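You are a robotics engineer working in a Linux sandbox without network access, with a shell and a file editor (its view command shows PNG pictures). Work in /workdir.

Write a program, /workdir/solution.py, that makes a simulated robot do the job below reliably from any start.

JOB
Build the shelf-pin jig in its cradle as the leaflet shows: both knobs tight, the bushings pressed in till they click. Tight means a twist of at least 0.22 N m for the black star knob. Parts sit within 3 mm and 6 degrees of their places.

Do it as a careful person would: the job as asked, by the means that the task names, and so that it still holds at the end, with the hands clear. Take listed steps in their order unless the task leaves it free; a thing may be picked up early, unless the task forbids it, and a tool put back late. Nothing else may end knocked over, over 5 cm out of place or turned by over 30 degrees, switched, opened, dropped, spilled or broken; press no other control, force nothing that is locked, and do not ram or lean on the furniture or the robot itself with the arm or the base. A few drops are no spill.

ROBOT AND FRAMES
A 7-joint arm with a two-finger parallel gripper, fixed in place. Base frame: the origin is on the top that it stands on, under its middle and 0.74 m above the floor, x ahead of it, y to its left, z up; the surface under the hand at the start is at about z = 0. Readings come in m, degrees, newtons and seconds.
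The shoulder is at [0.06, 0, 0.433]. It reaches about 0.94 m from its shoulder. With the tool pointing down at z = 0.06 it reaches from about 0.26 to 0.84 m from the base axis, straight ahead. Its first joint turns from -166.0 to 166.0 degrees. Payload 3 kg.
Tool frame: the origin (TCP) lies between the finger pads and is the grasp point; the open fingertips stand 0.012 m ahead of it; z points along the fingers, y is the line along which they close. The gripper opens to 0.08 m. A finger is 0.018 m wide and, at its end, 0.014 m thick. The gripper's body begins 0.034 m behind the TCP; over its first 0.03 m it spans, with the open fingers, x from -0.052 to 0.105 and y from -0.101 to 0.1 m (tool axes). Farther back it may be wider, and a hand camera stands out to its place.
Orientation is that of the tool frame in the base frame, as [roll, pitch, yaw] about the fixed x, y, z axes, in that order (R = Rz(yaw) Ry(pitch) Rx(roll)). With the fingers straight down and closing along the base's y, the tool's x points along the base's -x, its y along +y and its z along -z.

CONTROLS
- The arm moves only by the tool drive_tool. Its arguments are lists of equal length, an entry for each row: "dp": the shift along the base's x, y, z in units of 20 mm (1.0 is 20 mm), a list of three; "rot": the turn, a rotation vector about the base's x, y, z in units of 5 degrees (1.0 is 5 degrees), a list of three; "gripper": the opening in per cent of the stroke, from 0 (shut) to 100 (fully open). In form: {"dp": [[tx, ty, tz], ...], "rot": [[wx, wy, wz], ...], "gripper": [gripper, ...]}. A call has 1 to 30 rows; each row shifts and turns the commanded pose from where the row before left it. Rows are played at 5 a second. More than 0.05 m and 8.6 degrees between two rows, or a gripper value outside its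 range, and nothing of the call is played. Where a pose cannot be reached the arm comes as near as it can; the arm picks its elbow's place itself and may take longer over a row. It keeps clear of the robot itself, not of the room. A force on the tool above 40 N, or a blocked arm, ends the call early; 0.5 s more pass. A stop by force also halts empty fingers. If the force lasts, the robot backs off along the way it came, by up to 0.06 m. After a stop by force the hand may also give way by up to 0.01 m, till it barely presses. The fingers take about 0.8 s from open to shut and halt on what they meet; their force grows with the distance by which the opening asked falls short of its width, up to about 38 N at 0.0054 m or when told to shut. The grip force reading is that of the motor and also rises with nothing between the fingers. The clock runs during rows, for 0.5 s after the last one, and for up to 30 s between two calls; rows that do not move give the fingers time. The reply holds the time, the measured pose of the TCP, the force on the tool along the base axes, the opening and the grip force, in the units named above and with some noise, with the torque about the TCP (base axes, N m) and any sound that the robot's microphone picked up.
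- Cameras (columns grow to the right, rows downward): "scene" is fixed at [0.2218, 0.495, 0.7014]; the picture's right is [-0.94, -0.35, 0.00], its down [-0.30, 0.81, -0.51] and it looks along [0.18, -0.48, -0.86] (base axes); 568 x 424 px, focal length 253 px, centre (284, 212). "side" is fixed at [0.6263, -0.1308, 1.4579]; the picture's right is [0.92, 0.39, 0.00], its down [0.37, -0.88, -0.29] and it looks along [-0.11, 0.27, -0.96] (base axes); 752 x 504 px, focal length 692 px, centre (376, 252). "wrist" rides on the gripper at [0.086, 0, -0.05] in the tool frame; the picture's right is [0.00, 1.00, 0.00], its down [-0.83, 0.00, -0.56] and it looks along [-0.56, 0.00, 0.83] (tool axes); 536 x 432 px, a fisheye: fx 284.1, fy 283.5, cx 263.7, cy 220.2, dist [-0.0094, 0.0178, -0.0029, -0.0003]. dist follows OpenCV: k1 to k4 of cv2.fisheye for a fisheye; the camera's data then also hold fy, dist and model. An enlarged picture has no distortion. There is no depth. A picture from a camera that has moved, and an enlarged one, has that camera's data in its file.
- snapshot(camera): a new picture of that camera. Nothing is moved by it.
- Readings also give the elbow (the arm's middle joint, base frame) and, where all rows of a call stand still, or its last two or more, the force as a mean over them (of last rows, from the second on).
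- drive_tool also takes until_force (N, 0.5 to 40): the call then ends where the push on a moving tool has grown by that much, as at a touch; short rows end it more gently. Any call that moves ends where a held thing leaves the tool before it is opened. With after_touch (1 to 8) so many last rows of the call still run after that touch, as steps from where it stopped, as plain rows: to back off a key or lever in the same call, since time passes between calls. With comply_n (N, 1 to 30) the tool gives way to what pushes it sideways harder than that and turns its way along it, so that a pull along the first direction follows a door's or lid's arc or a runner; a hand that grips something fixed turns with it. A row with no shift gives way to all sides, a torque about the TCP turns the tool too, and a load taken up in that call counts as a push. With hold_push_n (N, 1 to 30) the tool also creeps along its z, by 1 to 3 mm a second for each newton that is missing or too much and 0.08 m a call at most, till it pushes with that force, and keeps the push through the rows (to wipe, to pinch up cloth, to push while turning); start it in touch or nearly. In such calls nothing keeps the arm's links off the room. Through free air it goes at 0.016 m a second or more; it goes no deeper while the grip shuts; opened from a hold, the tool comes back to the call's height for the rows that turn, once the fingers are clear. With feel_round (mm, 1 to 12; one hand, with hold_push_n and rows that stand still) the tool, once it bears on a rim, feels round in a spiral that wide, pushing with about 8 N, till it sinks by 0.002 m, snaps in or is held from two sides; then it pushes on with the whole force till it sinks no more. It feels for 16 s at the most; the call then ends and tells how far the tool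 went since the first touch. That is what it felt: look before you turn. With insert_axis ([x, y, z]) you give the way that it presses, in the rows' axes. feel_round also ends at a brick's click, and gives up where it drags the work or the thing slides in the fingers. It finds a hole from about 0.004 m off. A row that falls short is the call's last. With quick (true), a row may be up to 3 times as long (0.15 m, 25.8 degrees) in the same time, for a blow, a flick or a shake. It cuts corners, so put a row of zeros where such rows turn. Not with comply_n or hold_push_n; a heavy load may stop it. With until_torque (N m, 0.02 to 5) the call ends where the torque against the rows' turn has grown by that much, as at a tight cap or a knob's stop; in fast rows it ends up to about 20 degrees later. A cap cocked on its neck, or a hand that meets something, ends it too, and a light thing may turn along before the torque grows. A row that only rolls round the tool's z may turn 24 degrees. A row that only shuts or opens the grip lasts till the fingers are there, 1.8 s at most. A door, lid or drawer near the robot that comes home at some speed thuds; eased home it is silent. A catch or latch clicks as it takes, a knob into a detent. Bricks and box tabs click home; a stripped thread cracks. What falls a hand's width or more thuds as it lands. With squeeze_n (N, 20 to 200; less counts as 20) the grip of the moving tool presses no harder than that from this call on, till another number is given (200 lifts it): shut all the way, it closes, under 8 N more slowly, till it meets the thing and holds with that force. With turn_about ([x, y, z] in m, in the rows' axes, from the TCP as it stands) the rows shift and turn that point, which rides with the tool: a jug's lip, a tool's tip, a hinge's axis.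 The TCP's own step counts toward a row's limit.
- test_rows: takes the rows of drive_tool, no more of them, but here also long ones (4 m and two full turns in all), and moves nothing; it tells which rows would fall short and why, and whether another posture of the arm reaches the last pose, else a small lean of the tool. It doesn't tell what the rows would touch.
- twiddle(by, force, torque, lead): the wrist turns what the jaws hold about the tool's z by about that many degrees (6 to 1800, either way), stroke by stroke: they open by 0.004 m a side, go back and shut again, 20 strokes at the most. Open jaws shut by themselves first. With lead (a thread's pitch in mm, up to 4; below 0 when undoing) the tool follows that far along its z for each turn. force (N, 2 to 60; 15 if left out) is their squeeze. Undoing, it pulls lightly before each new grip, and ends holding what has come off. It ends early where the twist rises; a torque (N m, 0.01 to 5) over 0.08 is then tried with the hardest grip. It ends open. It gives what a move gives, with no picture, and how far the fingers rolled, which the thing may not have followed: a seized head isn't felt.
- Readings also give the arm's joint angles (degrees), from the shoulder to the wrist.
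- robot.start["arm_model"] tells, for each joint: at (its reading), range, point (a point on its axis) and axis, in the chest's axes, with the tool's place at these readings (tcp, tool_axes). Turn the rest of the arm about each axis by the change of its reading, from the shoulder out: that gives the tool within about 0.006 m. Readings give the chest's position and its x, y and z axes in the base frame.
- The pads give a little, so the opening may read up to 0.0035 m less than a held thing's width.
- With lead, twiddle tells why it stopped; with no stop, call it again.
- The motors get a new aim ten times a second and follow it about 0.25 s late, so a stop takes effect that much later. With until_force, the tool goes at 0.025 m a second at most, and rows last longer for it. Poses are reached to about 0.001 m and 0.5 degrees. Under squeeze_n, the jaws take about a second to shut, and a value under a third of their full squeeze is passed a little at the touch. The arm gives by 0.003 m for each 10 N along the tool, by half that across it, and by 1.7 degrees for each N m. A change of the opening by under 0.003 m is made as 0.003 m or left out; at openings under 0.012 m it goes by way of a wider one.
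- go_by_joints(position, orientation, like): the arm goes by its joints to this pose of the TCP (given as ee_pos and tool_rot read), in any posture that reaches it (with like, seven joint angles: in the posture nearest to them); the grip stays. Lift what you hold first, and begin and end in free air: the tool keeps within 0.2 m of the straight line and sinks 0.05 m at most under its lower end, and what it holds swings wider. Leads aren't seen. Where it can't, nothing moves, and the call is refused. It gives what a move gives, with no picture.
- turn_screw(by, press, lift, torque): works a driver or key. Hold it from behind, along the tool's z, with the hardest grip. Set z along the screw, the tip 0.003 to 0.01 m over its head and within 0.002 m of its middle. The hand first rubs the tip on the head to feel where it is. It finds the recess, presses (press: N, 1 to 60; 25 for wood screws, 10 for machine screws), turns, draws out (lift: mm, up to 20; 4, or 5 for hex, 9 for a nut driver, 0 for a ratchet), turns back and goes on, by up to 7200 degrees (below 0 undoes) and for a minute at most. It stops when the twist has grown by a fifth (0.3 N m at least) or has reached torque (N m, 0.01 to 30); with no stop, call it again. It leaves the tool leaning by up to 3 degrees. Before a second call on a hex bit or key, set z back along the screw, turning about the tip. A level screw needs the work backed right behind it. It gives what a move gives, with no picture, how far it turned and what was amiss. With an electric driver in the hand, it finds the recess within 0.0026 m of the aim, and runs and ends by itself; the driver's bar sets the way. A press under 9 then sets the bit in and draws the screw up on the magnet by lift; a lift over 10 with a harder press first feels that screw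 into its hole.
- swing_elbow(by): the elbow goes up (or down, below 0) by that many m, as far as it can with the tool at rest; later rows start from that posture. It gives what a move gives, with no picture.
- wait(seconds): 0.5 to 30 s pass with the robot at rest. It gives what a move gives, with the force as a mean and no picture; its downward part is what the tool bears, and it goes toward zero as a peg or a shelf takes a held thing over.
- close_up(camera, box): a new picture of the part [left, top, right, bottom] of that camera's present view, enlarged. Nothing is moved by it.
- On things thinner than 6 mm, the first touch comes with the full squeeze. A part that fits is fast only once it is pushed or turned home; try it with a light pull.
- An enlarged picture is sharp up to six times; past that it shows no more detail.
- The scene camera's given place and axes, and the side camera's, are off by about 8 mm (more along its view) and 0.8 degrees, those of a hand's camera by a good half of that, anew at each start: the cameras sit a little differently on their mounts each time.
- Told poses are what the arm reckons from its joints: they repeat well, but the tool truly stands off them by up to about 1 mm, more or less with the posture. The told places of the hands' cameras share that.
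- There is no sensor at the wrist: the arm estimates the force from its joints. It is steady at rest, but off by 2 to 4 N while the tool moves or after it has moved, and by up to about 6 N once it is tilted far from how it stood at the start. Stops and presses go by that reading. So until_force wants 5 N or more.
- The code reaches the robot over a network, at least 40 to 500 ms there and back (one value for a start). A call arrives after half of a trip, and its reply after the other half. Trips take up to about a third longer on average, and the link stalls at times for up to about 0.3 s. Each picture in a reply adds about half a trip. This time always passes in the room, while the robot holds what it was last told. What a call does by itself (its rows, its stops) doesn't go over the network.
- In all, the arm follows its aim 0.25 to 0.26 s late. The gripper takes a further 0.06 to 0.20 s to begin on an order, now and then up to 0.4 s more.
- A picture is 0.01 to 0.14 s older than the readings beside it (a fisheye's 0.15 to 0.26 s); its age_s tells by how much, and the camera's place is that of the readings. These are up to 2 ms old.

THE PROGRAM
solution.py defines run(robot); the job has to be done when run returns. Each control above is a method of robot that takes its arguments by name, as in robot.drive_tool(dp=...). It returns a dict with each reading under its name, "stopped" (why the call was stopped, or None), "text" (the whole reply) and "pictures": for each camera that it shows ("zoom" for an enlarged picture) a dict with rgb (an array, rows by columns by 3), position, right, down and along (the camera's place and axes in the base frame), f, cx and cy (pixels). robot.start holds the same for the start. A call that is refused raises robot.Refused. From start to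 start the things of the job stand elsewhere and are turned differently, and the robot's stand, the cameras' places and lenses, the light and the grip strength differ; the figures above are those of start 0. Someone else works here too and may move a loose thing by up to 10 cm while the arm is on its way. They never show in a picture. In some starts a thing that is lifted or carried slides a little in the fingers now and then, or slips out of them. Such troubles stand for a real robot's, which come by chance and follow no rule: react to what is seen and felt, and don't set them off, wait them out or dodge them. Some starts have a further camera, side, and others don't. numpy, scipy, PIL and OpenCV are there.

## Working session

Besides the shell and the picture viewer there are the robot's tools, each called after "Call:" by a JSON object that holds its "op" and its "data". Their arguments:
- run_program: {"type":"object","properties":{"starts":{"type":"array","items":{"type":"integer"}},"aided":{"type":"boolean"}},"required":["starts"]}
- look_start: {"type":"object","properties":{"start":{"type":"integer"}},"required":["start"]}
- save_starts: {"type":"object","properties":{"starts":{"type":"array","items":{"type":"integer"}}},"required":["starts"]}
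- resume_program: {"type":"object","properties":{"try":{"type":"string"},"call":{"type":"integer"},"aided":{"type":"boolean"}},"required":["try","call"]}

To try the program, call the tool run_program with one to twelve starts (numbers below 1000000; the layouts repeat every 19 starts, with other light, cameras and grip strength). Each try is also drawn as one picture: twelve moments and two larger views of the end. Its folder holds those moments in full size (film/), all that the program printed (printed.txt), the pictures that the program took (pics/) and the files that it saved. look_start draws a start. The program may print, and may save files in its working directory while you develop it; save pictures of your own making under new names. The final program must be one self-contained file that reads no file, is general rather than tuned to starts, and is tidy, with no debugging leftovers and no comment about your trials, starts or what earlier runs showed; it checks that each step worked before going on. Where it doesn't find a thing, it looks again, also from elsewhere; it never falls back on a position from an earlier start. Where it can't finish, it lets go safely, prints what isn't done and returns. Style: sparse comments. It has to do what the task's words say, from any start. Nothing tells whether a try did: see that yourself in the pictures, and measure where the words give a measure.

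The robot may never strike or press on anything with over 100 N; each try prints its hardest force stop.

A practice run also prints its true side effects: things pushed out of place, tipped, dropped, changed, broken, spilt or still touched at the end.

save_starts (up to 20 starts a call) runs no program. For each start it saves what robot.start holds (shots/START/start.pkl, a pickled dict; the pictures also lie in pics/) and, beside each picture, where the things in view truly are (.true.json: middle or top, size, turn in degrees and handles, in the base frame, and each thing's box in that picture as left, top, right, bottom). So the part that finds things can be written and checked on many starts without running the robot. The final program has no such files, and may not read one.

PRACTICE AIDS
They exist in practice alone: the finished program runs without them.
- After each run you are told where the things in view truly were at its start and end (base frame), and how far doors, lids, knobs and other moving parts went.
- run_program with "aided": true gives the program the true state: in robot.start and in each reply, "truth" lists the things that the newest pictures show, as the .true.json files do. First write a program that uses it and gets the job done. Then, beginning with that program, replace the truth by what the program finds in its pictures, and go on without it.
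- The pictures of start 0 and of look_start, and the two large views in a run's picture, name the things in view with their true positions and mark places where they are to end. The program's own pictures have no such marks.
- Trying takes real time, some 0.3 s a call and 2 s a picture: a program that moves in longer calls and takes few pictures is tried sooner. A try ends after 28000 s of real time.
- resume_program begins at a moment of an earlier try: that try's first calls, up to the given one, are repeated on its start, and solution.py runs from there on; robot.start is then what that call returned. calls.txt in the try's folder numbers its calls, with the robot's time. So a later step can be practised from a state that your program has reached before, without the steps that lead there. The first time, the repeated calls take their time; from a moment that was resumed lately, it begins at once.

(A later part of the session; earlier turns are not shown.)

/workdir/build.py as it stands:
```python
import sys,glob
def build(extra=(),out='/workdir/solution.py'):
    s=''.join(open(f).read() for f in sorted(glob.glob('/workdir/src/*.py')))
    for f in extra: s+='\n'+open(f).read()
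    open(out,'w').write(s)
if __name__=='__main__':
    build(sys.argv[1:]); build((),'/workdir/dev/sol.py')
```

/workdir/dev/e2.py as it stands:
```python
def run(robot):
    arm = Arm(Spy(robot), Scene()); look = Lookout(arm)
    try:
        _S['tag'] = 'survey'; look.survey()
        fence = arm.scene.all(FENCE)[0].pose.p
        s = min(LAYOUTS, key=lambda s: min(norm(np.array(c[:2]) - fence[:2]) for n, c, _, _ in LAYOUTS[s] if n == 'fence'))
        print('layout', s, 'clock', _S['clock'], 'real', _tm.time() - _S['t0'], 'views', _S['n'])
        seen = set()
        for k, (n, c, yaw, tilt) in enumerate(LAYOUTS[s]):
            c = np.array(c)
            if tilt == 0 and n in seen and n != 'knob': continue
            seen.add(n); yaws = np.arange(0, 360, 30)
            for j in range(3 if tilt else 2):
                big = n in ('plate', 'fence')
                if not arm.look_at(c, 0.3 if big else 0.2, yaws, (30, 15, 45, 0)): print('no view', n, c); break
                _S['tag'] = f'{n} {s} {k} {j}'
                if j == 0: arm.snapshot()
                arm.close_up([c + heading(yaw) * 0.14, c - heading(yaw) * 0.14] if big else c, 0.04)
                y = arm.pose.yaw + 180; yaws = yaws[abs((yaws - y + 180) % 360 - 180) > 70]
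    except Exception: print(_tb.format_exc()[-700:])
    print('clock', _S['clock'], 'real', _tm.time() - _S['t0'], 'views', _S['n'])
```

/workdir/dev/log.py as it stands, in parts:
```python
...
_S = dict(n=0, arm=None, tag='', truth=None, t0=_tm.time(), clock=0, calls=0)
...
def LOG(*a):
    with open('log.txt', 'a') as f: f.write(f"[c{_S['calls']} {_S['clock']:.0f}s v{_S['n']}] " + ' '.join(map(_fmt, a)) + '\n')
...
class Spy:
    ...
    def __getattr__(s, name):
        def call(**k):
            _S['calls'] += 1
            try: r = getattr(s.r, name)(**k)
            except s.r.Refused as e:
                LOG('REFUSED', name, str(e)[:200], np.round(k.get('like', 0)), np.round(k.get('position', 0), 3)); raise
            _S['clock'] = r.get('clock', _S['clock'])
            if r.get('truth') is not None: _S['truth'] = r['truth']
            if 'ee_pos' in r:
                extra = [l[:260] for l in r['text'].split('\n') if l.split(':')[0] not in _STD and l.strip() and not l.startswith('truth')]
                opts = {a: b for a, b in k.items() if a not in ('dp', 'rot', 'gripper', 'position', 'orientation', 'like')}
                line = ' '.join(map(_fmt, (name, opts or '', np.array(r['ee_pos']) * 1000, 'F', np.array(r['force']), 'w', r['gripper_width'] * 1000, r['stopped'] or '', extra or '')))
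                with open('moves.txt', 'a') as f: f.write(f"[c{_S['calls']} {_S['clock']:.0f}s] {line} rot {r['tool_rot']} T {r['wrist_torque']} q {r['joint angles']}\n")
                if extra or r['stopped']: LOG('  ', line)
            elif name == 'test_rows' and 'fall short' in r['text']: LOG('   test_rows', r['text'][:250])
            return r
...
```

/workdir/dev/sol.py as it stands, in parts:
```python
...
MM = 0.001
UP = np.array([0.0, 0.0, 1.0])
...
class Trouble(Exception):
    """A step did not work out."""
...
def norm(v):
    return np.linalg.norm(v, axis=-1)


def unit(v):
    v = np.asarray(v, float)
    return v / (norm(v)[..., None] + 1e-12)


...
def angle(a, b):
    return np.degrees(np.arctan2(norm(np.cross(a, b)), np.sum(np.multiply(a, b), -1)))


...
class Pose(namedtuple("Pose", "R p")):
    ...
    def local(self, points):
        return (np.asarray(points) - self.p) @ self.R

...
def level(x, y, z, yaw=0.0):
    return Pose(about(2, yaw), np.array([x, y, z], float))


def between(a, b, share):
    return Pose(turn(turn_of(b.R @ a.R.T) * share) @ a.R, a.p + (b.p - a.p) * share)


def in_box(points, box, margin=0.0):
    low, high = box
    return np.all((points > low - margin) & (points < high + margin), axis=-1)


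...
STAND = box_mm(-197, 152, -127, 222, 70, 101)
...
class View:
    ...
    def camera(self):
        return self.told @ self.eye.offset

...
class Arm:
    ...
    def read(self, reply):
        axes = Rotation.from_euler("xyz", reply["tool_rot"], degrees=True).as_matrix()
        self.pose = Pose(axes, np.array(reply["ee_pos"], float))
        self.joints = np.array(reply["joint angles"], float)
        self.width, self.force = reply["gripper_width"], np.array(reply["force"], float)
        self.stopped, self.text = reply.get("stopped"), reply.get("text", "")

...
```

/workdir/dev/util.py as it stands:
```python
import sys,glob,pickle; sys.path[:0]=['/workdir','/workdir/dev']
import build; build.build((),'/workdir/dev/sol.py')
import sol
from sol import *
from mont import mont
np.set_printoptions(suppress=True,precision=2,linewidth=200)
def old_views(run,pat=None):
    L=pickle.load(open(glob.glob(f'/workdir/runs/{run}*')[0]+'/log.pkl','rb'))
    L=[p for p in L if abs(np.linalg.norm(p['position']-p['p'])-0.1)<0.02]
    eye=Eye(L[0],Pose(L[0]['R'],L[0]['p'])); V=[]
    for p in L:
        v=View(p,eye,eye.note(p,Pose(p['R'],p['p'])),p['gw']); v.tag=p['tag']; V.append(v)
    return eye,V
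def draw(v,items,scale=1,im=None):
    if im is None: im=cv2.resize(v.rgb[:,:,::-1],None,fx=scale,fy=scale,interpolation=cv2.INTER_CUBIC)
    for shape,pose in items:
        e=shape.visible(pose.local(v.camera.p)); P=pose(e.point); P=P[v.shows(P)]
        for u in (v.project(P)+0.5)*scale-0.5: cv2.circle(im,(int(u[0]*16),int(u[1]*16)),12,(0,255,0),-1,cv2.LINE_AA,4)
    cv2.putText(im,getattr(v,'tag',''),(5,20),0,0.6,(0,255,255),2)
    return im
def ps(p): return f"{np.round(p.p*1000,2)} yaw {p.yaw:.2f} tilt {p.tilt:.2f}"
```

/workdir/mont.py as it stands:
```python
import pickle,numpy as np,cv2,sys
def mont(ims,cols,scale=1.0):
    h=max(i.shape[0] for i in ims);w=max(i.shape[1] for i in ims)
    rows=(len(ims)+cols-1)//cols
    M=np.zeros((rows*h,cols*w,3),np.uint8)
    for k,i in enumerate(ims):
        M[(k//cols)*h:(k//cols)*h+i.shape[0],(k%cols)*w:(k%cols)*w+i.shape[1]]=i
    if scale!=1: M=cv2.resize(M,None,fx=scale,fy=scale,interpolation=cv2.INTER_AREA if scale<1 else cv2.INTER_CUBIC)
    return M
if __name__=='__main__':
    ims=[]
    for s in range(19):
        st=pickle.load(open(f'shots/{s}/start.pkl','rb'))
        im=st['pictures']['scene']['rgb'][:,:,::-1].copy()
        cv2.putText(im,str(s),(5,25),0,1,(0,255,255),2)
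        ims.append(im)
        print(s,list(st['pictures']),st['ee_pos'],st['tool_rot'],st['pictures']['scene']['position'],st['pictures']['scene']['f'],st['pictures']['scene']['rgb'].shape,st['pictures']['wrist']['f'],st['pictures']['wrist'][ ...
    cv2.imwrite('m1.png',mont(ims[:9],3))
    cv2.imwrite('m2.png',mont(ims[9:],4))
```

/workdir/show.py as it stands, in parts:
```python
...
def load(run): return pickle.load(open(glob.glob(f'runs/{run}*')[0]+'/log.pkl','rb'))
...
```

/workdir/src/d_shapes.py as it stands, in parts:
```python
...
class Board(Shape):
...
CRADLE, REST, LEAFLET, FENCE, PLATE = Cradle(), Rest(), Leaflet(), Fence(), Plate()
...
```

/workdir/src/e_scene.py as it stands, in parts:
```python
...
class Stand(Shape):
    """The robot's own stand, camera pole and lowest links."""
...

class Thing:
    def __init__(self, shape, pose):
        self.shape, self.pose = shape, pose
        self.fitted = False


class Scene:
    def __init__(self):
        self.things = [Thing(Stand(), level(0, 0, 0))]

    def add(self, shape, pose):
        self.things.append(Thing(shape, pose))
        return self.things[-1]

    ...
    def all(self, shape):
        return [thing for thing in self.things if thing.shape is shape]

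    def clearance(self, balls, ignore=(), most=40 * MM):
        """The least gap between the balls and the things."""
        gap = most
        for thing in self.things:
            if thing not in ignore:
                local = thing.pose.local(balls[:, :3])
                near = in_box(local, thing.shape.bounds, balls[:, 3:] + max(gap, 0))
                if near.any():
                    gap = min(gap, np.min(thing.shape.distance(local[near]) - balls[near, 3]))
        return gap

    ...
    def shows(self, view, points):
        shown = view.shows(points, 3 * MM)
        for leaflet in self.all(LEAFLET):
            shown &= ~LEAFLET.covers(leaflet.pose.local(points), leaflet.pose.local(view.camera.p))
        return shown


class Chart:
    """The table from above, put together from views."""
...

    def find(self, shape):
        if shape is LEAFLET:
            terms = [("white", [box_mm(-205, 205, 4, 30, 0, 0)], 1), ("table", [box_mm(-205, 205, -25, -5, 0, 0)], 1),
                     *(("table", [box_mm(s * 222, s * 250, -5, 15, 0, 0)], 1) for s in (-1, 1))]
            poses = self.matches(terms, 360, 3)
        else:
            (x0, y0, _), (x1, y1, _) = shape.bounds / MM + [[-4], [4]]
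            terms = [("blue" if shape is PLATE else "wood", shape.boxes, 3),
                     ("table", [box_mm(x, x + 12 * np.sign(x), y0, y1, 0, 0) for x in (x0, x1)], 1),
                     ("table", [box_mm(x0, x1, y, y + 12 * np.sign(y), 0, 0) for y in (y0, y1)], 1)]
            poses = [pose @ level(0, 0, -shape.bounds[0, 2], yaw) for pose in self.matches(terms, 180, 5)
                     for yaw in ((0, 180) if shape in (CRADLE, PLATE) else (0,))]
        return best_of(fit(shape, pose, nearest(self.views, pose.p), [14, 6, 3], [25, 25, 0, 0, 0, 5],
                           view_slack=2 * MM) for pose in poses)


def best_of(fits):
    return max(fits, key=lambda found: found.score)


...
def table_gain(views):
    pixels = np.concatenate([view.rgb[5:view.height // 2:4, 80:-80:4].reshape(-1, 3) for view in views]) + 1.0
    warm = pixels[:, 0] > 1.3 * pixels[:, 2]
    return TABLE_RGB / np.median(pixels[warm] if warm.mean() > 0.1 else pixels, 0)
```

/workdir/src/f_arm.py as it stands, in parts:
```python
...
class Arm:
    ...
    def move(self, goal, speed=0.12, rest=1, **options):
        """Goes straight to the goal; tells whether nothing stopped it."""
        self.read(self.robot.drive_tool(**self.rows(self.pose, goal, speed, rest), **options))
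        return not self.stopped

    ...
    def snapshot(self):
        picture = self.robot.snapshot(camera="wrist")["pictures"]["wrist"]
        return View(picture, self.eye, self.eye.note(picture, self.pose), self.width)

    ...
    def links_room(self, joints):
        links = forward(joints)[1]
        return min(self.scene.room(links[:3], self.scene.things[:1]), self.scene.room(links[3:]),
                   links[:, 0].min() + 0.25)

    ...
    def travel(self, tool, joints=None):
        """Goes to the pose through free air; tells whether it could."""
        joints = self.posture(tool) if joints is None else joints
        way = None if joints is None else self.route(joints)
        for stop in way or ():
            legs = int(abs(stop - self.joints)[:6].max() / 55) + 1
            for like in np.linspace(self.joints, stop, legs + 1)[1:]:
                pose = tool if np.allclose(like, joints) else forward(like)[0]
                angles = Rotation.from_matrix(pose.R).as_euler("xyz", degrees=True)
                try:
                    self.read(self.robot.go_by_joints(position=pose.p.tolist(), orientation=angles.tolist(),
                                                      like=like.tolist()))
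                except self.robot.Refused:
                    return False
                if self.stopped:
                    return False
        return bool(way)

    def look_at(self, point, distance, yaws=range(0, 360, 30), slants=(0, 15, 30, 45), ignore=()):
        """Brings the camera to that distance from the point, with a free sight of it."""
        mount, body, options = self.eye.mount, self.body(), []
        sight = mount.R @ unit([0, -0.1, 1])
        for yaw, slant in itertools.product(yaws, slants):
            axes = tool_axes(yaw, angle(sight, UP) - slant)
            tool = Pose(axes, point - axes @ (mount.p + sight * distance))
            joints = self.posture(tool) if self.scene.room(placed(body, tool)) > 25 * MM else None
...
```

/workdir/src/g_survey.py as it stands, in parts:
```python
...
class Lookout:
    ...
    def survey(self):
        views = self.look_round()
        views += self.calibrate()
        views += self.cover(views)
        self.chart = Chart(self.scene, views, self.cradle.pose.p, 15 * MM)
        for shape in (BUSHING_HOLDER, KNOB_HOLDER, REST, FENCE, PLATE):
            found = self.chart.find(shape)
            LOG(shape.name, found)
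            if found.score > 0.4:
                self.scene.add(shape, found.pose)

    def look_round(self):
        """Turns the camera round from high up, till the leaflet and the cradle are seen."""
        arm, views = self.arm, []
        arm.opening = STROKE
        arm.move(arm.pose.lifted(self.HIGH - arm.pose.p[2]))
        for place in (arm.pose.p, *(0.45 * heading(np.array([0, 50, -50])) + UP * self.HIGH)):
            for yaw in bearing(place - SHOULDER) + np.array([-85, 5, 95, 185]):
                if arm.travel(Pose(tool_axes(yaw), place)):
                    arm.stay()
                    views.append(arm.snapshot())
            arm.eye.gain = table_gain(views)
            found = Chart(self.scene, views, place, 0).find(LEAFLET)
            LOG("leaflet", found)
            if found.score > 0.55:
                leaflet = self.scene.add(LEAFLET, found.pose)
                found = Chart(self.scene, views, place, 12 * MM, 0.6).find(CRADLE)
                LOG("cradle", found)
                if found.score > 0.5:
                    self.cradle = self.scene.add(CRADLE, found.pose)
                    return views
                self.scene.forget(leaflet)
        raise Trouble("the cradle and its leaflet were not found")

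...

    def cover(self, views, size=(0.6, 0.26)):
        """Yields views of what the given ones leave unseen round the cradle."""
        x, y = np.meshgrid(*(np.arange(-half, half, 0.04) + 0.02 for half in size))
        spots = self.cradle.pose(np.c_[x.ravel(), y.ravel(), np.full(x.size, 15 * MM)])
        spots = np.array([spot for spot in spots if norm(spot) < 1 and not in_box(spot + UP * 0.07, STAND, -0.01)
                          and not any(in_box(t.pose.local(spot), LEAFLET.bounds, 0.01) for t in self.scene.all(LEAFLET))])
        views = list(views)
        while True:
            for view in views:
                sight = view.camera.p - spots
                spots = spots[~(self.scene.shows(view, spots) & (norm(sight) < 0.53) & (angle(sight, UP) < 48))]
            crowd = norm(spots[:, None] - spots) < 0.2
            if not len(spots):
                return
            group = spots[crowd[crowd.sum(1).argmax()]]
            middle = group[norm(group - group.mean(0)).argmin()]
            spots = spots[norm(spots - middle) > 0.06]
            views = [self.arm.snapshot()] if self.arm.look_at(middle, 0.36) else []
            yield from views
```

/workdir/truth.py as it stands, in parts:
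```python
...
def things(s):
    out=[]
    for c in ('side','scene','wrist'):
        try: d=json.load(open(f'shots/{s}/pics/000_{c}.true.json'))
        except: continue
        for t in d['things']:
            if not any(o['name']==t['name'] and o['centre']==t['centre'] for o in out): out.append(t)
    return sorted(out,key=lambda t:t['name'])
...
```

```bash
cd /workdir && python3 - <<'E'
s=open('src/e_scene.py').read()
s=s.replace('''    def find(self, shape):
''','''    def table(self, cradle):
        """The table top's frame, turned like the cradle, and its bounds in that frame."""
        top = np.uint8(self.layers["table"] + self.layers["wood"] > 0.8)
        labels, _ = ndimage.label(cv2.morphologyEx(cv2.medianBlur(top, 9), cv2.MORPH_OPEN, disc(12)))
        own = np.bincount(labels[norm(self.points - cradle.p) < 0.2], minlength=2)[1:].argmax() + 1
        points = self.points[labels == own]
        frames = [level(0, 0, 0, cradle.yaw + yaw) for yaw in range(-20, 21)]
        spans = [np.percentile(frame.local(points[::3]), [0.1, 99.9], axis=0) for frame in frames]
        return min(zip(frames, spans), key=lambda pair: np.prod(np.ptp(pair[1], axis=0)[:2]))

    def find(self, shape):
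''')
s=s.replace('''def best_of(fits):''','''def disc(radius):
    return cv2.getStructuringElement(cv2.MORPH_ELLIPSE, (2 * radius + 1,) * 2)


def best_of(fits):''')
open('src/e_scene.py','w').write(s)
s=open('dev/log.py').read()
s=s.replace("and not l.startswith('truth')]","and not l.startswith(('truth', 'stop'))]").replace("r['stopped'] or '', extra","(r['stopped'] or '')[:70], extra")
open('dev/log.py','w').write(s)
E
cat >> dev/util.py <<'E'
import os
class OldEye(Eye):
    def __init__(s,d): s.told_mount=Pose(*d['mount']); s.error=d['error']; s.gain=d['gain']; s.lens=None
def rundir(run): return sorted(glob.glob(f'/workdir/runs/{run}*' if '_' not in run else f'/workdir/runs/{run}'))[0]
def new_views(run,idx=None):
    F=sorted(glob.glob(rundir(run)+'/v*.pkl')); eye=OldEye(pickle.load(open(F[-1],'rb'))); V=[]
    for k in (range(len(F)) if idx is None else idx):
        d=pickle.load(open(F[k],'rb')); d['rgb']=cv2.imdecode(d['rgb'],1)
        v=View(d,eye,Pose(*d['told']),d['opening']); v.tag=f"{k} {d['tag']}"; v.d=d; v.n=k; V.append(v)
    return eye,V
SH={s.name:s for s in vars(sol).values() if isinstance(s,Shape)}
def scene_of(v):
    sc=Scene()
    for n,p,a in v.d['scene'][1:]:
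        if n in SH: vars(sc.add(SH[n],Pose(*p))).update(a)
    return sc
E
cat > /tmp/h.py <<'E'
import sys,time; sys.path.insert(0,'/workdir/dev')
from util import *
ims=[]
C={1:(.384,.232,-3),2:(.4,.307,6),3:(.519,.18,-130),4:(.428,.183,-1),5:(.329,.11,-129.5),6:(.27,.46,-95.5)}
for s in range(1,7):
    eye,V=old_views(f'008_start{s}'); eye.gain=table_gain(V); sc=Scene(); t=time.time(); c=level(*C[s][:2],0,C[s][2])
    ch=Chart(sc,V,c.p,0,0.95); fr,b=ch.table(c); print(s,fr.yaw,(b-fr.local(c.p))[:,:2].T.ravel(),'base',-fr.local(c.p),time.time()-t)
    im=np.uint8(np.dstack([ch.layers['white'],ch.layers['table'],ch.layers['wood']])*255)
    P=fr([[b[i,0],b[j,1],0] for i,j in((0,0),(1,0),(1,1),(0,1))]); cv2.polylines(im,[np.int32((P-ch.points[0,0])[:,:2]/ch.CELL)],True,(255,255,255))
    ims.append(im[::-1])
cv2.imwrite('m1.png',mont(ims,3,0.8))
E
python3 /tmp/h.py && echo OK
```

```text
1 -6.000000000000001 [-0.65  0.68 -0.39  0.44] base [-0.36 -0.27 -0.  ] 0.36585307121276855
2 6.000000000000001 [-0.63  0.69 -0.38  0.46] base [-0.43 -0.26 -0.  ] 0.34119176864624023
3 -130.0 [-0.65  0.7  -0.39  0.47] base [ 0.47 -0.28 -0.  ] 0.3358759880065918
4 -1.0 [-0.64  0.7  -0.39  0.46] base [-0.42 -0.19 -0.  ] 0.31901097297668457
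5 -128.5 [-0.64  0.71 -0.38  0.48] base [ 0.29 -0.19 -0.  ] 0.325070858001709
6 -94.5 [-0.66  0.7  -0.39  0.47] base [ 0.48 -0.23 -0.  ] 0.33274316787719727
OK
```

View /workdir/m1.png

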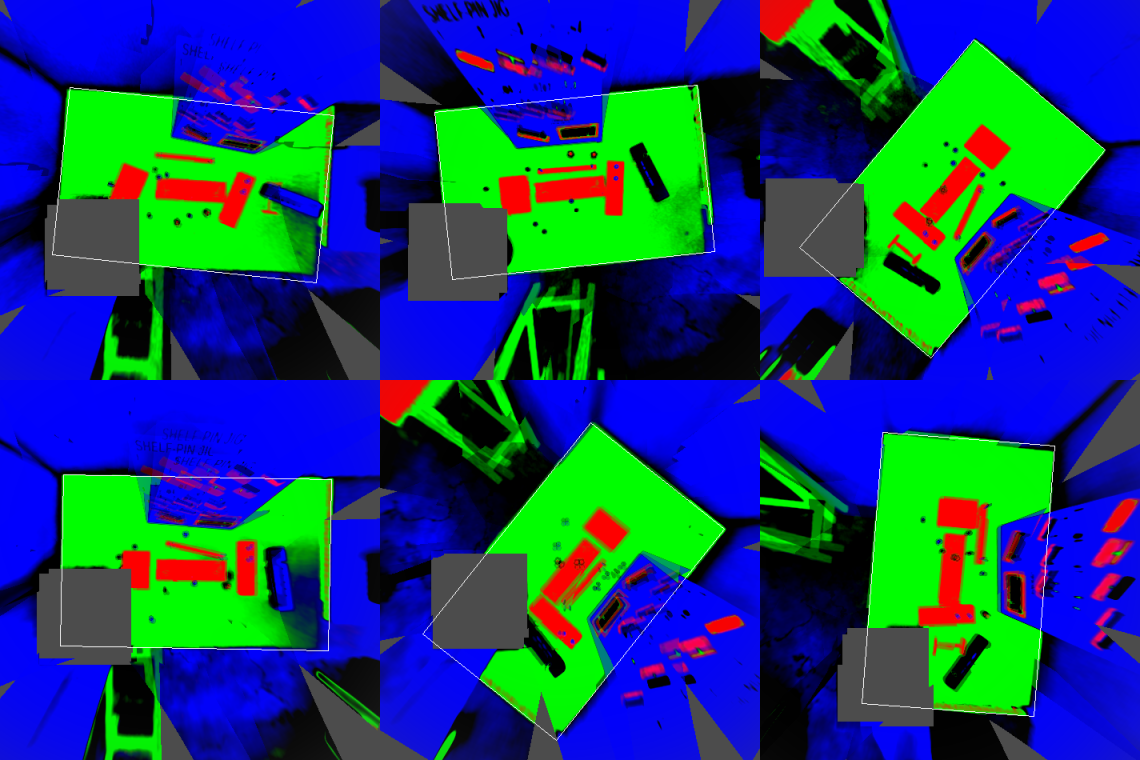

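```bash
cd /workdir && python3 - <<'E'
s=open('src/e_scene.py').read()
s=s.replace('''class Thing:''','''class Walls(Shape):
    """Whatever may stand behind the table, at its ends, or well in front of it."""
    name, loose = "walls", False

    def __init__(self, top):
        self.top = top[:, :2]
        self.bounds = np.array([[-9.0] * 3, [9.0] * 3])

    def distance(self, points):
        return np.minimum(points[..., :2] - self.top[0] + [0, 0.3], self.top[1] - points[..., :2]).min(-1)


class Thing:''')
s=s.replace('''        self.things = [Thing(Stand(), level(0, 0, 0))]
''','''        self.stand, self.walls = Thing(Stand(), level(0, 0, 0)), None
        self.things = [self.stand]
''')
s=s.replace('''    def clearance(self''','''    def on_table(self, points, margin=0.0):
        return in_box(self.walls.pose.local(points)[..., :2], self.walls.shape.top, -margin)

    def clearance(self''')
open('src/e_scene.py','w').write(s)
s=open('src/f_arm.py').read()
s=s.replace("self.scene.things[:1]","[self.scene.stand]").replace("links[:, 0].min() + 0.25)","links[:, 0].min() + 0.22)")
s=s.replace('''                try:
                    self.read(self.robot.go_by''','''                before = self.pose
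                try:
                    self.read(self.robot.go_by''')
s=s.replace('''                if self.stopped:
                    return False
        return bool(way)
''','''                if self.stopped:
                    self.back_off(before)
        return bool(way)

    def back_off(self, before):
        """After a bump: goes back a little and keeps out of that place."""
        bump = self.pose
        self.move(between(bump, before, min(1.0, 0.08 / (norm(before.p - bump.p) + 1e-6))), 0.05)
        self.scene.add(Board("bump", 60, 60, 100), level(*(bump.p + unit(bump.p - before.p) * 0.1)))
        raise Trouble("the arm met something on its way")
''')
open('src/f_arm.py','w').write(s)
s=open('src/g_survey.py').read()
s=s.replace('''                    return views
''','''                    frame, top = Chart(self.scene, views, found.pose.p, 0, 0.95).table(found.pose)
                    self.scene.walls = self.scene.add(Walls(top), frame)
                    LOG("table", frame.yaw, (top - frame.local(found.pose.p))[:, :2].T.ravel())
                    return views
''')
a=s.index("    def cover(")
s=s[:a]+'''    def spots(self, margin):
        """A grid of places on the table that are open to view."""
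        x, y = np.meshgrid(np.arange(-0.4, 1.1, 0.04), np.arange(-1.1, 1.1, 0.04))
        spots = np.c_[x.ravel(), y.ravel(), np.full(x.size, 15 * MM)]
        spots = spots[self.scene.on_table(spots, margin) & (norm(spots) < 1) & ~in_box(spots + UP * 0.07, STAND)]
        return spots[~in_box(self.scene.all(LEAFLET)[0].pose.local(spots), LEAFLET.bounds, 10 * MM)]

    def cover(self, spots, views=()):
        """Yields views of the spots that the given views leave unseen."""
        views = list(views)
        while True:
            for view in views:
                sight = view.camera.p - spots
                spots = spots[~(self.scene.shows(view, spots) & (norm(sight) < 0.53) & (angle(sight, UP) < 48))]
            crowd = norm(spots[:, None] - spots) < 0.2
            if crowd.sum(1).max(initial=0) < 3:
                return
            group = spots[crowd[(np.minimum(crowd.sum(1), 20) - 30 * norm(spots - self.arm.pose.p)).argmax()]]
            middle = group[norm(group - group.mean(0)).argmin()]
            spots = spots[norm(spots - middle) > 0.06]
            views = [self.arm.snapshot()] if self.arm.look_at(middle, 0.37) else []
            yield from views


'''
s=s.replace("views += self.cover(views)","views += self.cover(self.spots(0.13), views)")
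open('src/g_survey.py','w').write(s)
E
python3 build.py dev/log.py dev/layouts.py dev/e2.py && python3 -c "import solution"
```

```text
(no output)
```

Call:
{"op": "run_program", "data": {"starts": [3,4,7,11,12,13,16,17]}}

```text
start 3: the program ran to its end; ended at 19 s after 14 calls; force stops 0; side effects: none; picture: runs/010_start3/film.png
truly, at the start (base frame, m): studded maple fence middle [0.603, 0.079, 0.027], turned 65.0 degrees; blue guide plate middle [0.337, -0.219, 0.014], turned -31.0 degrees; red index pin middle [0.4, 0.3, 0.018], turned 88.0 degrees; white nylon washer middle [0.405, -0.019, 0.029], turned -130.0 degrees; white nylon washer middle [0.447, -0.054, 0.029], turned -130.0 degrees; steel drill bushing middle [0.766, 0.216, 0.011], turned 131.0 degrees; steel drill bushing middle [0.541, 0.372, 0.011], turned 172.0 degrees; steel drill bushing middle [0.671, 0.256, 0.011], turned -25.0 degrees; steel drill bushing middle [0.498, 0.4, 0.011], turned -32.0 degrees; steel drill bushing middle [0.531, 0.31, 0.011], turned 168.0 degrees; black star knob middle [0.485, 0.183, 0.023], turned -27.0 degrees; black star knob middle [0.42, 0.032, 0.025], turned 141.0 degrees; bushing holder middle [0.693, 0.388, 0.009], turned -130.0 degrees; knob holder middle [0.371, 0.01, 0.017], turned -130.0 degrees; jig leaflet middle [0.753, -0.057, 0.133], turned -131.0 degrees
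truly, at the end (base frame, m): studded maple fence middle [0.603, 0.079, 0.027], turned 65.0 degrees; blue guide plate middle [0.337, -0.219, 0.014], turned -31.0 degrees; red index pin middle [0.4, 0.3, 0.018], turned 88.0 degrees; white nylon washer middle [0.405, -0.019, 0.029], turned -130.0 degrees; white nylon washer middle [0.447, -0.054, 0.029], turned -130.0 degrees; steel drill bushing middle [0.766, 0.216, 0.011], turned 131.0 degrees; steel drill bushing middle [0.541, 0.372, 0.011], turned 172.0 degrees; steel drill bushing middle [0.671, 0.256, 0.011], turned -25.0 degrees; steel drill bushing middle [0.498, 0.4, 0.011], turned -32.0 degrees; steel drill bushing middle [0.531, 0.31, 0.011], turned 168.0 degrees; black star knob middle [0.485, 0.183, 0.023], turned -27.0 degrees; black star knob middle [0.42, 0.032, 0.025], turned 141.0 degrees
, 20, 8, -5)) for distance in (0.3, 0.4)):
           ~~~~~~~~~~~^^^^^^^^^^^^^^^^^^^^^^^^^^^^^^^^^^^^^^^^^^^^^^^^^
  File "solution.py", line 963, in look_at
    if not self.scene.hides(tool(mount.p), around, ignore).any() and self.travel(tool, joints):
           ~~~~~~~~~~~~~~~~^^^^^^^^^^^^^^^^^^^^^^^^^^^^^^^
  File "solution.py", line 729, in hides
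    hidden |= thing.shape.contains(thing.pose.local(sight)).any(0)
              ~~~~~~~~~~~~~~~~~~~~^^^^^^^^^^^^^^^^^^^^^^^^^
  File "solution.py", line 526, in contains
    for cx, cy, radius, z0, z1 in self.rounds:
                                  ^^^^^^^^^^^
AttributeError: 'Walls' object has no attribute 'rounds'. Did you mean: 'bounds'?

clock 18.9 real 28.54779076576233 views 4

start 4: the program ran to its end; ended at 16 s after 14 calls; force stops 0; side effects: none; picture: runs/010_start4/film.png
truly, at the start (base frame, m): studded maple fence middle [0.44, 0.286, 0.027], turned -13.0 degrees; blue guide plate middle [0.84, 0.154, 0.018], turned 98.0 degrees; red index pin middle [0.302, 0.091, 0.018], turned -149.0 degrees; white nylon washer middle [0.697, 0.246, 0.029], turned 0.0 degrees; white nylon washer middle [0.696, 0.301, 0.029], turned 0.0 degrees; steel drill bushing middle [0.074, 0.249, 0.011], turned 149.0 degrees; steel drill bushing middle [0.437, 0.125, 0.011], turned -39.0 degrees; steel drill bushing middle [0.237, -0.05, 0.011], turned -99.0 degrees; steel drill bushing middle [0.151, 0.299, 0.011], turned 63.0 degrees; steel drill bushing middle [0.397, 0.36, 0.011], turned 163.0 degrees; black star knob middle [0.602, 0.109, 0.011], turned 15.0 degrees; black star knob middle [0.612, 0.161, 0.013], turned -52.0 degrees; jig leaflet middle [0.429, 0.499, 0.133], turned -4.0 degrees; bushing holder middle [0.159, 0.186, 0.009], turned -1.0 degrees
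truly, at the end (base frame, m): studded maple fence middle [0.44, 0.286, 0.027], turned -13.0 degrees; blue guide plate middle [0.84, 0.154, 0.018], turned 98.0 degrees; red index pin middle [0.302, 0.091, 0.018], turned -149.0 degrees; white nylon washer middle [0.697, 0.246, 0.029], turned 0.0 degrees; white nylon washer middle [0.696, 0.301, 0.029], turned 0.0 degrees; steel drill bushing middle [0.074, 0.249, 0.011], turned 149.0 degrees; steel drill bushing middle [0.437, 0.125, 0.011], turned -39.0 degrees; steel drill bushing middle [0.237, -0.05, 0.011], turned -99.0 degrees; steel drill bushing middle [0.151, 0.299, 0.011], turned 63.0 degrees; steel drill bushing middle [0.397, 0.36, 0.011], turned 163.0 degrees; black star knob middle [0.602, 0.109, 0.011], turned 15.0 degrees; black star knob middle [0.612, 0.161, 0.013], turned -52.0 degrees; jig leaflet middle [0.429, 0.499, 0.133], turned -4.0 degrees
, 20, 8, -5)) for distance in (0.3, 0.4)):
           ~~~~~~~~~~~^^^^^^^^^^^^^^^^^^^^^^^^^^^^^^^^^^^^^^^^^^^^^^^^^
  File "solution.py", line 963, in look_at
    if not self.scene.hides(tool(mount.p), around, ignore).any() and self.travel(tool, joints):
           ~~~~~~~~~~~~~~~~^^^^^^^^^^^^^^^^^^^^^^^^^^^^^^^
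  File "solution.py", line 729, in hides
    hidden |= thing.shape.contains(thing.pose.local(sight)).any(0)
              ~~~~~~~~~~~~~~~~~~~~^^^^^^^^^^^^^^^^^^^^^^^^^
  File "solution.py", line 526, in contains
    for cx, cy, radius, z0, z1 in self.rounds:
                                  ^^^^^^^^^^^
AttributeError: 'Walls' object has no attribute 'rounds'. Did you mean: 'bounds'?

clock 15.6 real 20.582502603530884 views 4

start 7: the program ran to its end; ended at 16 s after 14 calls; force stops 0; side effects: none; picture: runs/010_start7/film.png
truly, at the start (base frame, m): studded maple fence middle [0.484, -0.039, 0.027], turned -139.0 degrees; blue guide plate middle [0.111, -0.286, 0.018], turned -28.0 degrees; red index pin middle [0.416, 0.308, 0.018], turned 0.0 degrees; white nylon washer middle [0.266, -0.17, 0.029], turned -130.0 degrees; white nylon washer middle [0.309, -0.206, 0.029], turned -130.0 degrees; steel drill bushing middle [0.255, 0.097, 0.011], turned 102.0 degrees; steel drill bushing middle [0.317, 0.265, 0.011], turned 1.0 degrees; steel drill bushing middle [0.6, 0.376, 0.011], turned 92.0 degrees; steel drill bushing middle [0.314, 0.173, 0.011], turned -26.0 degrees; steel drill bushing middle [0.548, 0.157, 0.009], turned -38.0 degrees; black star knob middle [0.421, 0.063, 0.023], turned -138.0 degrees; black star knob middle [0.306, 0.084, 0.013], turned 61.0 degrees; bushing holder middle [0.613, 0.214, 0.009], turned -122.0 degrees
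truly, at the end (base frame, m): studded maple fence middle [0.484, -0.039, 0.027], turned -139.0 degrees; blue guide plate middle [0.111, -0.286, 0.018], turned -28.0 degrees; red index pin middle [0.416, 0.308, 0.018], turned 0.0 degrees; white nylon washer middle [0.266, -0.17, 0.029], turned -130.0 degrees; white nylon washer middle [0.309, -0.206, 0.029], turned -130.0 degrees; steel drill bushing middle [0.255, 0.097, 0.011], turned 102.0 degrees; steel drill bushing middle [0.317, 0.265, 0.011], turned 1.0 degrees; steel drill bushing middle [0.6, 0.376, 0.011], turned 92.0 degrees; steel drill bushing middle [0.314, 0.173, 0.011], turned -26.0 degrees; steel drill bushing middle [0.548, 0.157, 0.009], turned -38.0 degrees; black star knob middle [0.421, 0.063, 0.023], turned -138.0 degrees; black star knob middle [0.306, 0.084, 0.013], turned 61.0 degrees
, 20, 8, -5)) for distance in (0.3, 0.4)):
           ~~~~~~~~~~~^^^^^^^^^^^^^^^^^^^^^^^^^^^^^^^^^^^^^^^^^^^^^^^^^
  File "solution.py", line 963, in look_at
    if not self.scene.hides(tool(mount.p), around, ignore).any() and self.travel(tool, joints):
           ~~~~~~~~~~~~~~~~^^^^^^^^^^^^^^^^^^^^^^^^^^^^^^^
  File "solution.py", line 729, in hides
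    hidden |= thing.shape.contains(thing.pose.local(sight)).any(0)
              ~~~~~~~~~~~~~~~~~~~~^^^^^^^^^^^^^^^^^^^^^^^^^
  File "solution.py", line 526, in contains
    for cx, cy, radius, z0, z1 in self.rounds:
                                  ^^^^^^^^^^^
AttributeError: 'Walls' object has no attribute 'rounds'. Did you mean: 'bounds'?

clock 16.0 real 22.4512300491333 views 4

start 11: the program ran to its end; ended at 18 s after 14 calls; force stops 0; side effects: none; picture: runs/010_start11/film.png
truly, at the start (base frame, m): studded maple fence middle [0.349, -0.268, 0.027], turned -171.0 degrees; blue guide plate middle [-0.048, -0.326, 0.018], turned -74.0 degrees; red index pin middle [0.481, -0.112, 0.018], turned -177.0 degrees; white nylon washer middle [0.121, -0.282, 0.029], turned 177.0 degrees; white nylon washer middle [0.118, -0.337, 0.029], turned 177.0 degrees; steel drill bushing middle [0.571, -0.056, 0.011], turned -7.0 degrees; steel drill bushing middle [0.438, -0.338, 0.011], turned 96.0 degrees; steel drill bushing middle [0.742, -0.228, 0.011], turned -45.0 degrees; steel drill bushing middle [0.419, -0.113, 0.011], turned -51.0 degrees; steel drill bushing middle [0.532, -0.213, 0.011], turned 136.0 degrees; black star knob middle [0.177, -0.176, 0.022], turned -5.0 degrees; black star knob middle [0.3, -0.166, 0.023], turned 132.0 degrees; bushing holder middle [0.622, -0.185, 0.009], turned -180.0 degrees; jig leaflet middle [0.341, -0.516, 0.133], turned -176.0 degrees
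truly, at the end (base frame, m): studded maple fence middle [0.349, -0.268, 0.027], turned -171.0 degrees; blue guide plate middle [-0.048, -0.326, 0.018], turned -74.0 degrees; red index pin middle [0.481, -0.112, 0.018], turned -177.0 degrees; white nylon washer middle [0.121, -0.282, 0.029], turned 177.0 degrees; white nylon washer middle [0.118, -0.337, 0.029], turned 177.0 degrees; steel drill bushing middle [0.571, -0.056, 0.011], turned -7.0 degrees; steel drill bushing middle [0.438, -0.338, 0.011], turned 96.0 degrees; steel drill bushing middle [0.742, -0.228, 0.011], turned -45.0 degrees; steel drill bushing middle [0.419, -0.113, 0.011], turned -51.0 degrees; steel drill bushing middle [0.532, -0.213, 0.011], turned 136.0 degrees; black star knob middle [0.177, -0.176, 0.022], turned -5.0 degrees; black star knob middle [0.3, -0.166, 0.023], turned 132.0 degrees; bushing holder middle [0.622, -0.185, 0.009], turned -180.0 degrees
, 20, 8, -5)) for distance in (0.3, 0.4)):
           ~~~~~~~~~~~^^^^^^^^^^^^^^^^^^^^^^^^^^^^^^^^^^^^^^^^^^^^^^^^^
  File "solution.py", line 963, in look_at
    if not self.scene.hides(tool(mount.p), around, ignore).any() and self.travel(tool, joints):
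           ~~~~~~~~~~~~~~~~^^^^^^^^^^^^^^^^^^^^^^^^^^^^^^^
  File "solution.py", line 729, in hides
    hidden |= thing.shape.contains(thing.pose.local(sight)).any(0)
              ~~~~~~~~~~~~~~~~~~~~^^^^^^^^^^^^^^^^^^^^^^^^^
  File "solution.py", line 526, in contains
    for cx, cy, radius, z0, z1 in self.rounds:
                                  ^^^^^^^^^^^
AttributeError: 'Walls' object has no attribute 'rounds'. Did you mean: 'bounds'?

clock 17.5 real 21.507232427597046 views 4

start 12: the program ran to its end; ended at 20 s after 14 calls; force stops 0; side effects: none; picture: runs/010_start12/film.png
truly, at the start (base frame, m): studded maple fence middle [0.614, 0.071, 0.027], turned -158.0 degrees; blue guide plate middle [0.242, -0.111, 0.018], turned -41.0 degrees; red index pin middle [0.585, 0.342, 0.018], turned -145.0 degrees; white nylon washer middle [0.353, -0.024, 0.029], turned -134.0 degrees; white nylon washer middle [0.393, -0.062, 0.029], turned -134.0 degrees; steel drill bushing middle [0.71, 0.234, 0.011], turned -163.0 degrees; steel drill bushing middle [0.46, 0.211, 0.01], turned 53.0 degrees; steel drill bushing middle [0.845, 0.289, 0.011], turned -120.0 degrees; steel drill bushing middle [0.515, 0.285, 0.011], turned 86.0 degrees; steel drill bushing middle [0.567, 0.467, 0.011], turned 127.0 degrees; black star knob middle [0.342, 0.079, 0.014], turned 24.0 degrees; black star knob middle [0.377, 0.125, 0.017], turned -44.0 degrees; bushing holder middle [0.709, 0.38, 0.009], turned -132.0 degrees; knob holder middle [0.32, 0.007, 0.017], turned -134.0 degrees
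truly, at the end (base frame, m): studded maple fence middle [0.614, 0.071, 0.027], turned -158.0 degrees; blue guide plate middle [0.242, -0.111, 0.018], turned -41.0 degrees; red index pin middle [0.585, 0.342, 0.018], turned -145.0 degrees; white nylon washer middle [0.353, -0.024, 0.029], turned -134.0 degrees; white nylon washer middle [0.393, -0.062, 0.029], turned -134.0 degrees; steel drill bushing middle [0.71, 0.234, 0.011], turned -163.0 degrees; steel drill bushing middle [0.46, 0.211, 0.01], turned 53.0 degrees; steel drill bushing middle [0.845, 0.289, 0.011], turned -120.0 degrees; steel drill bushing middle [0.515, 0.285, 0.011], turned 86.0 degrees; steel drill bushing middle [0.567, 0.467, 0.011], turned 127.0 degrees; black star knob middle [0.342, 0.079, 0.014], turned 24.0 degrees; black star knob middle [0.377, 0.125, 0.017], turned -44.0 degrees
, 20, 8, -5)) for distance in (0.3, 0.4)):
           ~~~~~~~~~~~^^^^^^^^^^^^^^^^^^^^^^^^^^^^^^^^^^^^^^^^^^^^^^^^^
  File "solution.py", line 963, in look_at
    if not self.scene.hides(tool(mount.p), around, ignore).any() and self.travel(tool, joints):
           ~~~~~~~~~~~~~~~~^^^^^^^^^^^^^^^^^^^^^^^^^^^^^^^
  File "solution.py", line 729, in hides
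    hidden |= thing.shape.contains(thing.pose.local(sight)).any(0)
              ~~~~~~~~~~~~~~~~~~~~^^^^^^^^^^^^^^^^^^^^^^^^^
  File "solution.py", line 526, in contains
    for cx, cy, radius, z0, z1 in self.rounds:
                                  ^^^^^^^^^^^
AttributeError: 'Walls' object has no attribute 'rounds'. Did you mean: 'bounds'?

clock 19.2 real 24.76407480239868 views 4

start 13: the program ran to its end; ended at 21 s after 14 calls; force stops 0; side effects: none; picture: runs/010_start13/film.png
truly, at the start (base frame, m): studded maple fence middle [0.451, 0.112, 0.027], turned 143.0 degrees; blue guide plate middle [0.627, -0.288, 0.018], turned 17.0 degrees; red index pin middle [0.247, 0.153, 0.018], turned 59.0 degrees; white nylon washer middle [0.513, -0.136, 0.029], turned -40.0 degrees; white nylon washer middle [0.549, -0.094, 0.029], turned -40.0 degrees; steel drill bushing middle [0.242, -0.108, 0.011], turned 60.0 degrees; steel drill bushing middle [0.255, 0.347, 0.011], turned 50.0 degrees; steel drill bushing middle [0.292, 0.199, 0.011], turned 97.0 degrees; steel drill bushing middle [0.177, 0.049, 0.011], turned -130.0 degrees; steel drill bushing middle [0.33, 0.167, 0.009], turned 168.0 degrees; black star knob middle [0.36, -0.076, 0.011], turned -165.0 degrees; black star knob middle [0.269, 0.022, 0.011], turned -153.0 degrees; jig leaflet middle [0.552, 0.31, 0.133], turned -42.0 degrees; knob holder middle [0.484, -0.171, 0.017], turned -40.0 degrees; bushing holder middle [0.175, 0.217, 0.009], turned -43.0 degrees
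truly, at the end (base frame, m): studded maple fence middle [0.451, 0.112, 0.027], turned 143.0 degrees; blue guide plate middle [0.627, -0.288, 0.018], turned 17.0 degrees; red index pin middle [0.247, 0.153, 0.018], turned 59.0 degrees; white nylon washer middle [0.513, -0.136, 0.029], turned -40.0 degrees; white nylon washer middle [0.549, -0.094, 0.029], turned -40.0 degrees; steel drill bushing middle [0.242, -0.108, 0.011], turned 60.0 degrees; steel drill bushing middle [0.255, 0.347, 0.011], turned 50.0 degrees; steel drill bushing middle [0.292, 0.199, 0.011], turned 97.0 degrees; steel drill bushing middle [0.177, 0.049, 0.011], turned -130.0 degrees; steel drill bushing middle [0.33, 0.167, 0.009], turned 168.0 degrees; black star knob middle [0.36, -0.076, 0.011], turned -165.0 degrees; black star knob middle [0.269, 0.022, 0.011], turned -153.0 degrees; jig leaflet middle [0.552, 0.31, 0.133], turned -42.0 degrees
, 20, 8, -5)) for distance in (0.3, 0.4)):
           ~~~~~~~~~~~^^^^^^^^^^^^^^^^^^^^^^^^^^^^^^^^^^^^^^^^^^^^^^^^^
  File "solution.py", line 963, in look_at
    if not self.scene.hides(tool(mount.p), around, ignore).any() and self.travel(tool, joints):
           ~~~~~~~~~~~~~~~~^^^^^^^^^^^^^^^^^^^^^^^^^^^^^^^
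  File "solution.py", line 729, in hides
    hidden |= thing.shape.contains(thing.pose.local(sight)).any(0)
              ~~~~~~~~~~~~~~~~~~~~^^^^^^^^^^^^^^^^^^^^^^^^^
  File "solution.py", line 526, in contains
    for cx, cy, radius, z0, z1 in self.rounds:
                                  ^^^^^^^^^^^
AttributeError: 'Walls' object has no attribute 'rounds'. Did you mean: 'bounds'?

clock 20.8 real 26.363336324691772 views 4

start 16: the program ran to its end; ended at 20 s after 14 calls; force stops 0; side effects: none; picture: runs/010_start16/film.png
truly, at the start (base frame, m): studded maple fence middle [0.535, 0.015, 0.027], turned -136.0 degrees; blue guide plate middle [0.167, -0.21, 0.014], turned -140.0 degrees; red index pin middle [0.622, 0.014, 0.018], turned 122.0 degrees; white nylon washer middle [0.364, -0.097, 0.029], turned -133.0 degrees; white nylon washer middle [0.405, -0.134, 0.029], turned -133.0 degrees; steel drill bushing middle [0.641, 0.173, 0.011], turned 107.0 degrees; steel drill bushing middle [0.365, 0.251, 0.011], turned 169.0 degrees; steel drill bushing middle [0.807, 0.271, 0.017], turned -86.0 degrees; steel drill bushing middle [0.464, 0.326, 0.011], turned -13.0 degrees; steel drill bushing middle [0.505, 0.198, 0.011], turned -73.0 degrees; black star knob middle [0.435, -0.258, 0.011], turned -93.0 degrees; black star knob middle [0.318, 0.145, 0.011], turned 145.0 degrees; bushing holder middle [0.704, 0.281, 0.009], turned -117.0 degrees
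truly, at the end (base frame, m): studded maple fence middle [0.535, 0.015, 0.027], turned -136.0 degrees; blue guide plate middle [0.167, -0.21, 0.014], turned -140.0 degrees; red index pin middle [0.622, 0.014, 0.018], turned 122.0 degrees; white nylon washer middle [0.364, -0.097, 0.029], turned -133.0 degrees; white nylon washer middle [0.405, -0.134, 0.029], turned -133.0 degrees; steel drill bushing middle [0.641, 0.173, 0.011], turned 107.0 degrees; steel drill bushing middle [0.365, 0.251, 0.011], turned 169.0 degrees; steel drill bushing middle [0.807, 0.271, 0.017], turned -86.0 degrees; steel drill bushing middle [0.464, 0.326, 0.011], turned -13.0 degrees; steel drill bushing middle [0.505, 0.198, 0.011], turned -73.0 degrees; black star knob middle [0.435, -0.258, 0.011], turned -93.0 degrees; black star knob middle [0.318, 0.145, 0.011], turned 145.0 degrees
, 20, 8, -5)) for distance in (0.3, 0.4)):
           ~~~~~~~~~~~^^^^^^^^^^^^^^^^^^^^^^^^^^^^^^^^^^^^^^^^^^^^^^^^^
  File "solution.py", line 963, in look_at
    if not self.scene.hides(tool(mount.p), around, ignore).any() and self.travel(tool, joints):
           ~~~~~~~~~~~~~~~~^^^^^^^^^^^^^^^^^^^^^^^^^^^^^^^
  File "solution.py", line 729, in hides
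    hidden |= thing.shape.contains(thing.pose.local(sight)).any(0)
              ~~~~~~~~~~~~~~~~~~~~^^^^^^^^^^^^^^^^^^^^^^^^^
  File "solution.py", line 526, in contains
    for cx, cy, radius, z0, z1 in self.rounds:
                                  ^^^^^^^^^^^
AttributeError: 'Walls' object has no attribute 'rounds'. Did you mean: 'bounds'?

clock 19.8 real 28.387346982955933 views 4

start 17: the program ran to its end; ended at 50 s after 26 calls; force stops 0; side effects: none; picture: runs/010_start17/film.png
truly, at the start (base frame, m): studded maple fence middle [0.355, 0.463, 0.027], turned -90.0 degrees; blue guide plate middle [0.296, 0.057, 0.018], turned -14.0 degrees; red index pin middle [0.395, 0.414, 0.018], turned -169.0 degrees; white nylon washer middle [0.332, 0.206, 0.029], turned -88.0 degrees; white nylon washer middle [0.387, 0.207, 0.029], turned -88.0 degrees; steel drill bushing middle [0.061, 0.568, 0.011], turned 70.0 degrees; steel drill bushing middle [0.41, 0.684, 0.011], turned -7.0 degrees; steel drill bushing middle [0.144, 0.751, 0.011], turned -2.0 degrees; steel drill bushing middle [0.163, 0.555, 0.011], turned 140.0 degrees; steel drill bushing middle [0.021, 0.522, 0.011], turned -155.0 degrees; black star knob middle [0.419, 0.312, 0.011], turned -31.0 degrees; black star knob middle [0.377, 0.139, 0.016], turned 171.0 degrees; jig leaflet middle [0.573, 0.392, 0.133], turned -89.0 degrees; knob holder middle [0.287, 0.204, 0.017], turned -88.0 degrees; plate rest middle [0.296, 0.057, 0.006], turned -104.0 degrees
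truly, at the end (base frame, m): studded maple fence middle [0.355, 0.463, 0.027], turned -90.0 degrees; blue guide plate middle [0.296, 0.057, 0.018], turned -14.0 degrees; red index pin middle [0.395, 0.414, 0.018], turned -169.0 degrees; white nylon washer middle [0.332, 0.206, 0.029], turned -88.0 degrees; white nylon washer middle [0.387, 0.207, 0.029], turned -88.0 degrees; steel drill bushing middle [0.061, 0.568, 0.011], turned 70.0 degrees; steel drill bushing middle [0.41, 0.684, 0.011], turned -7.0 degrees; steel drill bushing middle [0.144, 0.751, 0.011], turned -2.0 degrees; steel drill bushing middle [0.163, 0.555, 0.011], turned 140.0 degrees; steel drill bushing middle [0.021, 0.522, 0.011], turned -155.0 degrees; black star knob middle [0.419, 0.312, 0.011], turned -31.0 degrees; black star knob middle [0.377, 0.139, 0.016], turned 171.0 degrees; plate rest middle [0.296, 0.057, 0.006], turned -104.0 degrees
, 20, 8, -5)) for distance in (0.3, 0.4)):
           ~~~~~~~~~~~^^^^^^^^^^^^^^^^^^^^^^^^^^^^^^^^^^^^^^^^^^^^^^^^^
  File "solution.py", line 963, in look_at
    if not self.scene.hides(tool(mount.p), around, ignore).any() and self.travel(tool, joints):
           ~~~~~~~~~~~~~~~~^^^^^^^^^^^^^^^^^^^^^^^^^^^^^^^
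  File "solution.py", line 729, in hides
    hidden |= thing.shape.contains(thing.pose.local(sight)).any(0)
              ~~~~~~~~~~~~~~~~~~~~^^^^^^^^^^^^^^^^^^^^^^^^^
  File "solution.py", line 526, in contains
    for cx, cy, radius, z0, z1 in self.rounds:
                                  ^^^^^^^^^^^
AttributeError: 'Walls' object has no attribute 'rounds'. Did you mean: 'bounds'?

clock 49.5 real 44.75229525566101 views 8
```

```bash
cd /workdir && python3 - <<'E'
s=open('src/e_scene.py').read()
s=s.replace('''self.top[1] - points[..., :2]).min(-1)
''','''self.top[1] - points[..., :2]).min(-1)

    def contains(self, points, margin=0.0):
        return self.distance(points) < margin
''')
open('src/e_scene.py','w').write(s)
s=open('dev/e2.py').read()
s=s.replace("print(_tb.format_exc()[-700:])","LOG(_tb.format_exc()); print('EXC')").replace("        print('layout', s, 'clock', _S['clock'], 'real', _tm.time() - _S['t0'], 'views', _S['n'])\n","")
open('dev/e2.py','w').write(s)
E
python3 build.py dev/log.py dev/layouts.py dev/e2.py; for r in runs/010*; do echo $r $(grep -o "score.*\|table.*" $r/log.txt); done
```

```text
runs/010_start11 score 0.87 score 0.65 table 178.9 [-0.64 0.41 -0.39 0.46]
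runs/010_start12 score 0.86 score 0.76 table -131.2 [-0.65 0.7 -0.39 0.47]
runs/010_start13 score 0.76 score 0.78 table -42.59 [-0.64 0.7 -0.38 0.46]
runs/010_start16 score 0.89 score 0.73 table -133.1 [-0.64 0.69 -0.38 0.46]
runs/010_start17 score 0.30 score 0.89 score 0.80 table -88.33 [-0.65 0.67 -0.39 0.45]
runs/010_start3 score 0.88 score 0.77 table -130.2 [-0.65 0.7 -0.39 0.47]
runs/010_start4 score 0.89 score 0.77 table -0.8316 [-0.64 0.7 -0.39 0.46]
runs/010_start7 score 0.86 score 0.69 table -131.1 [-0.62 0.66 -0.38 0.44]
```

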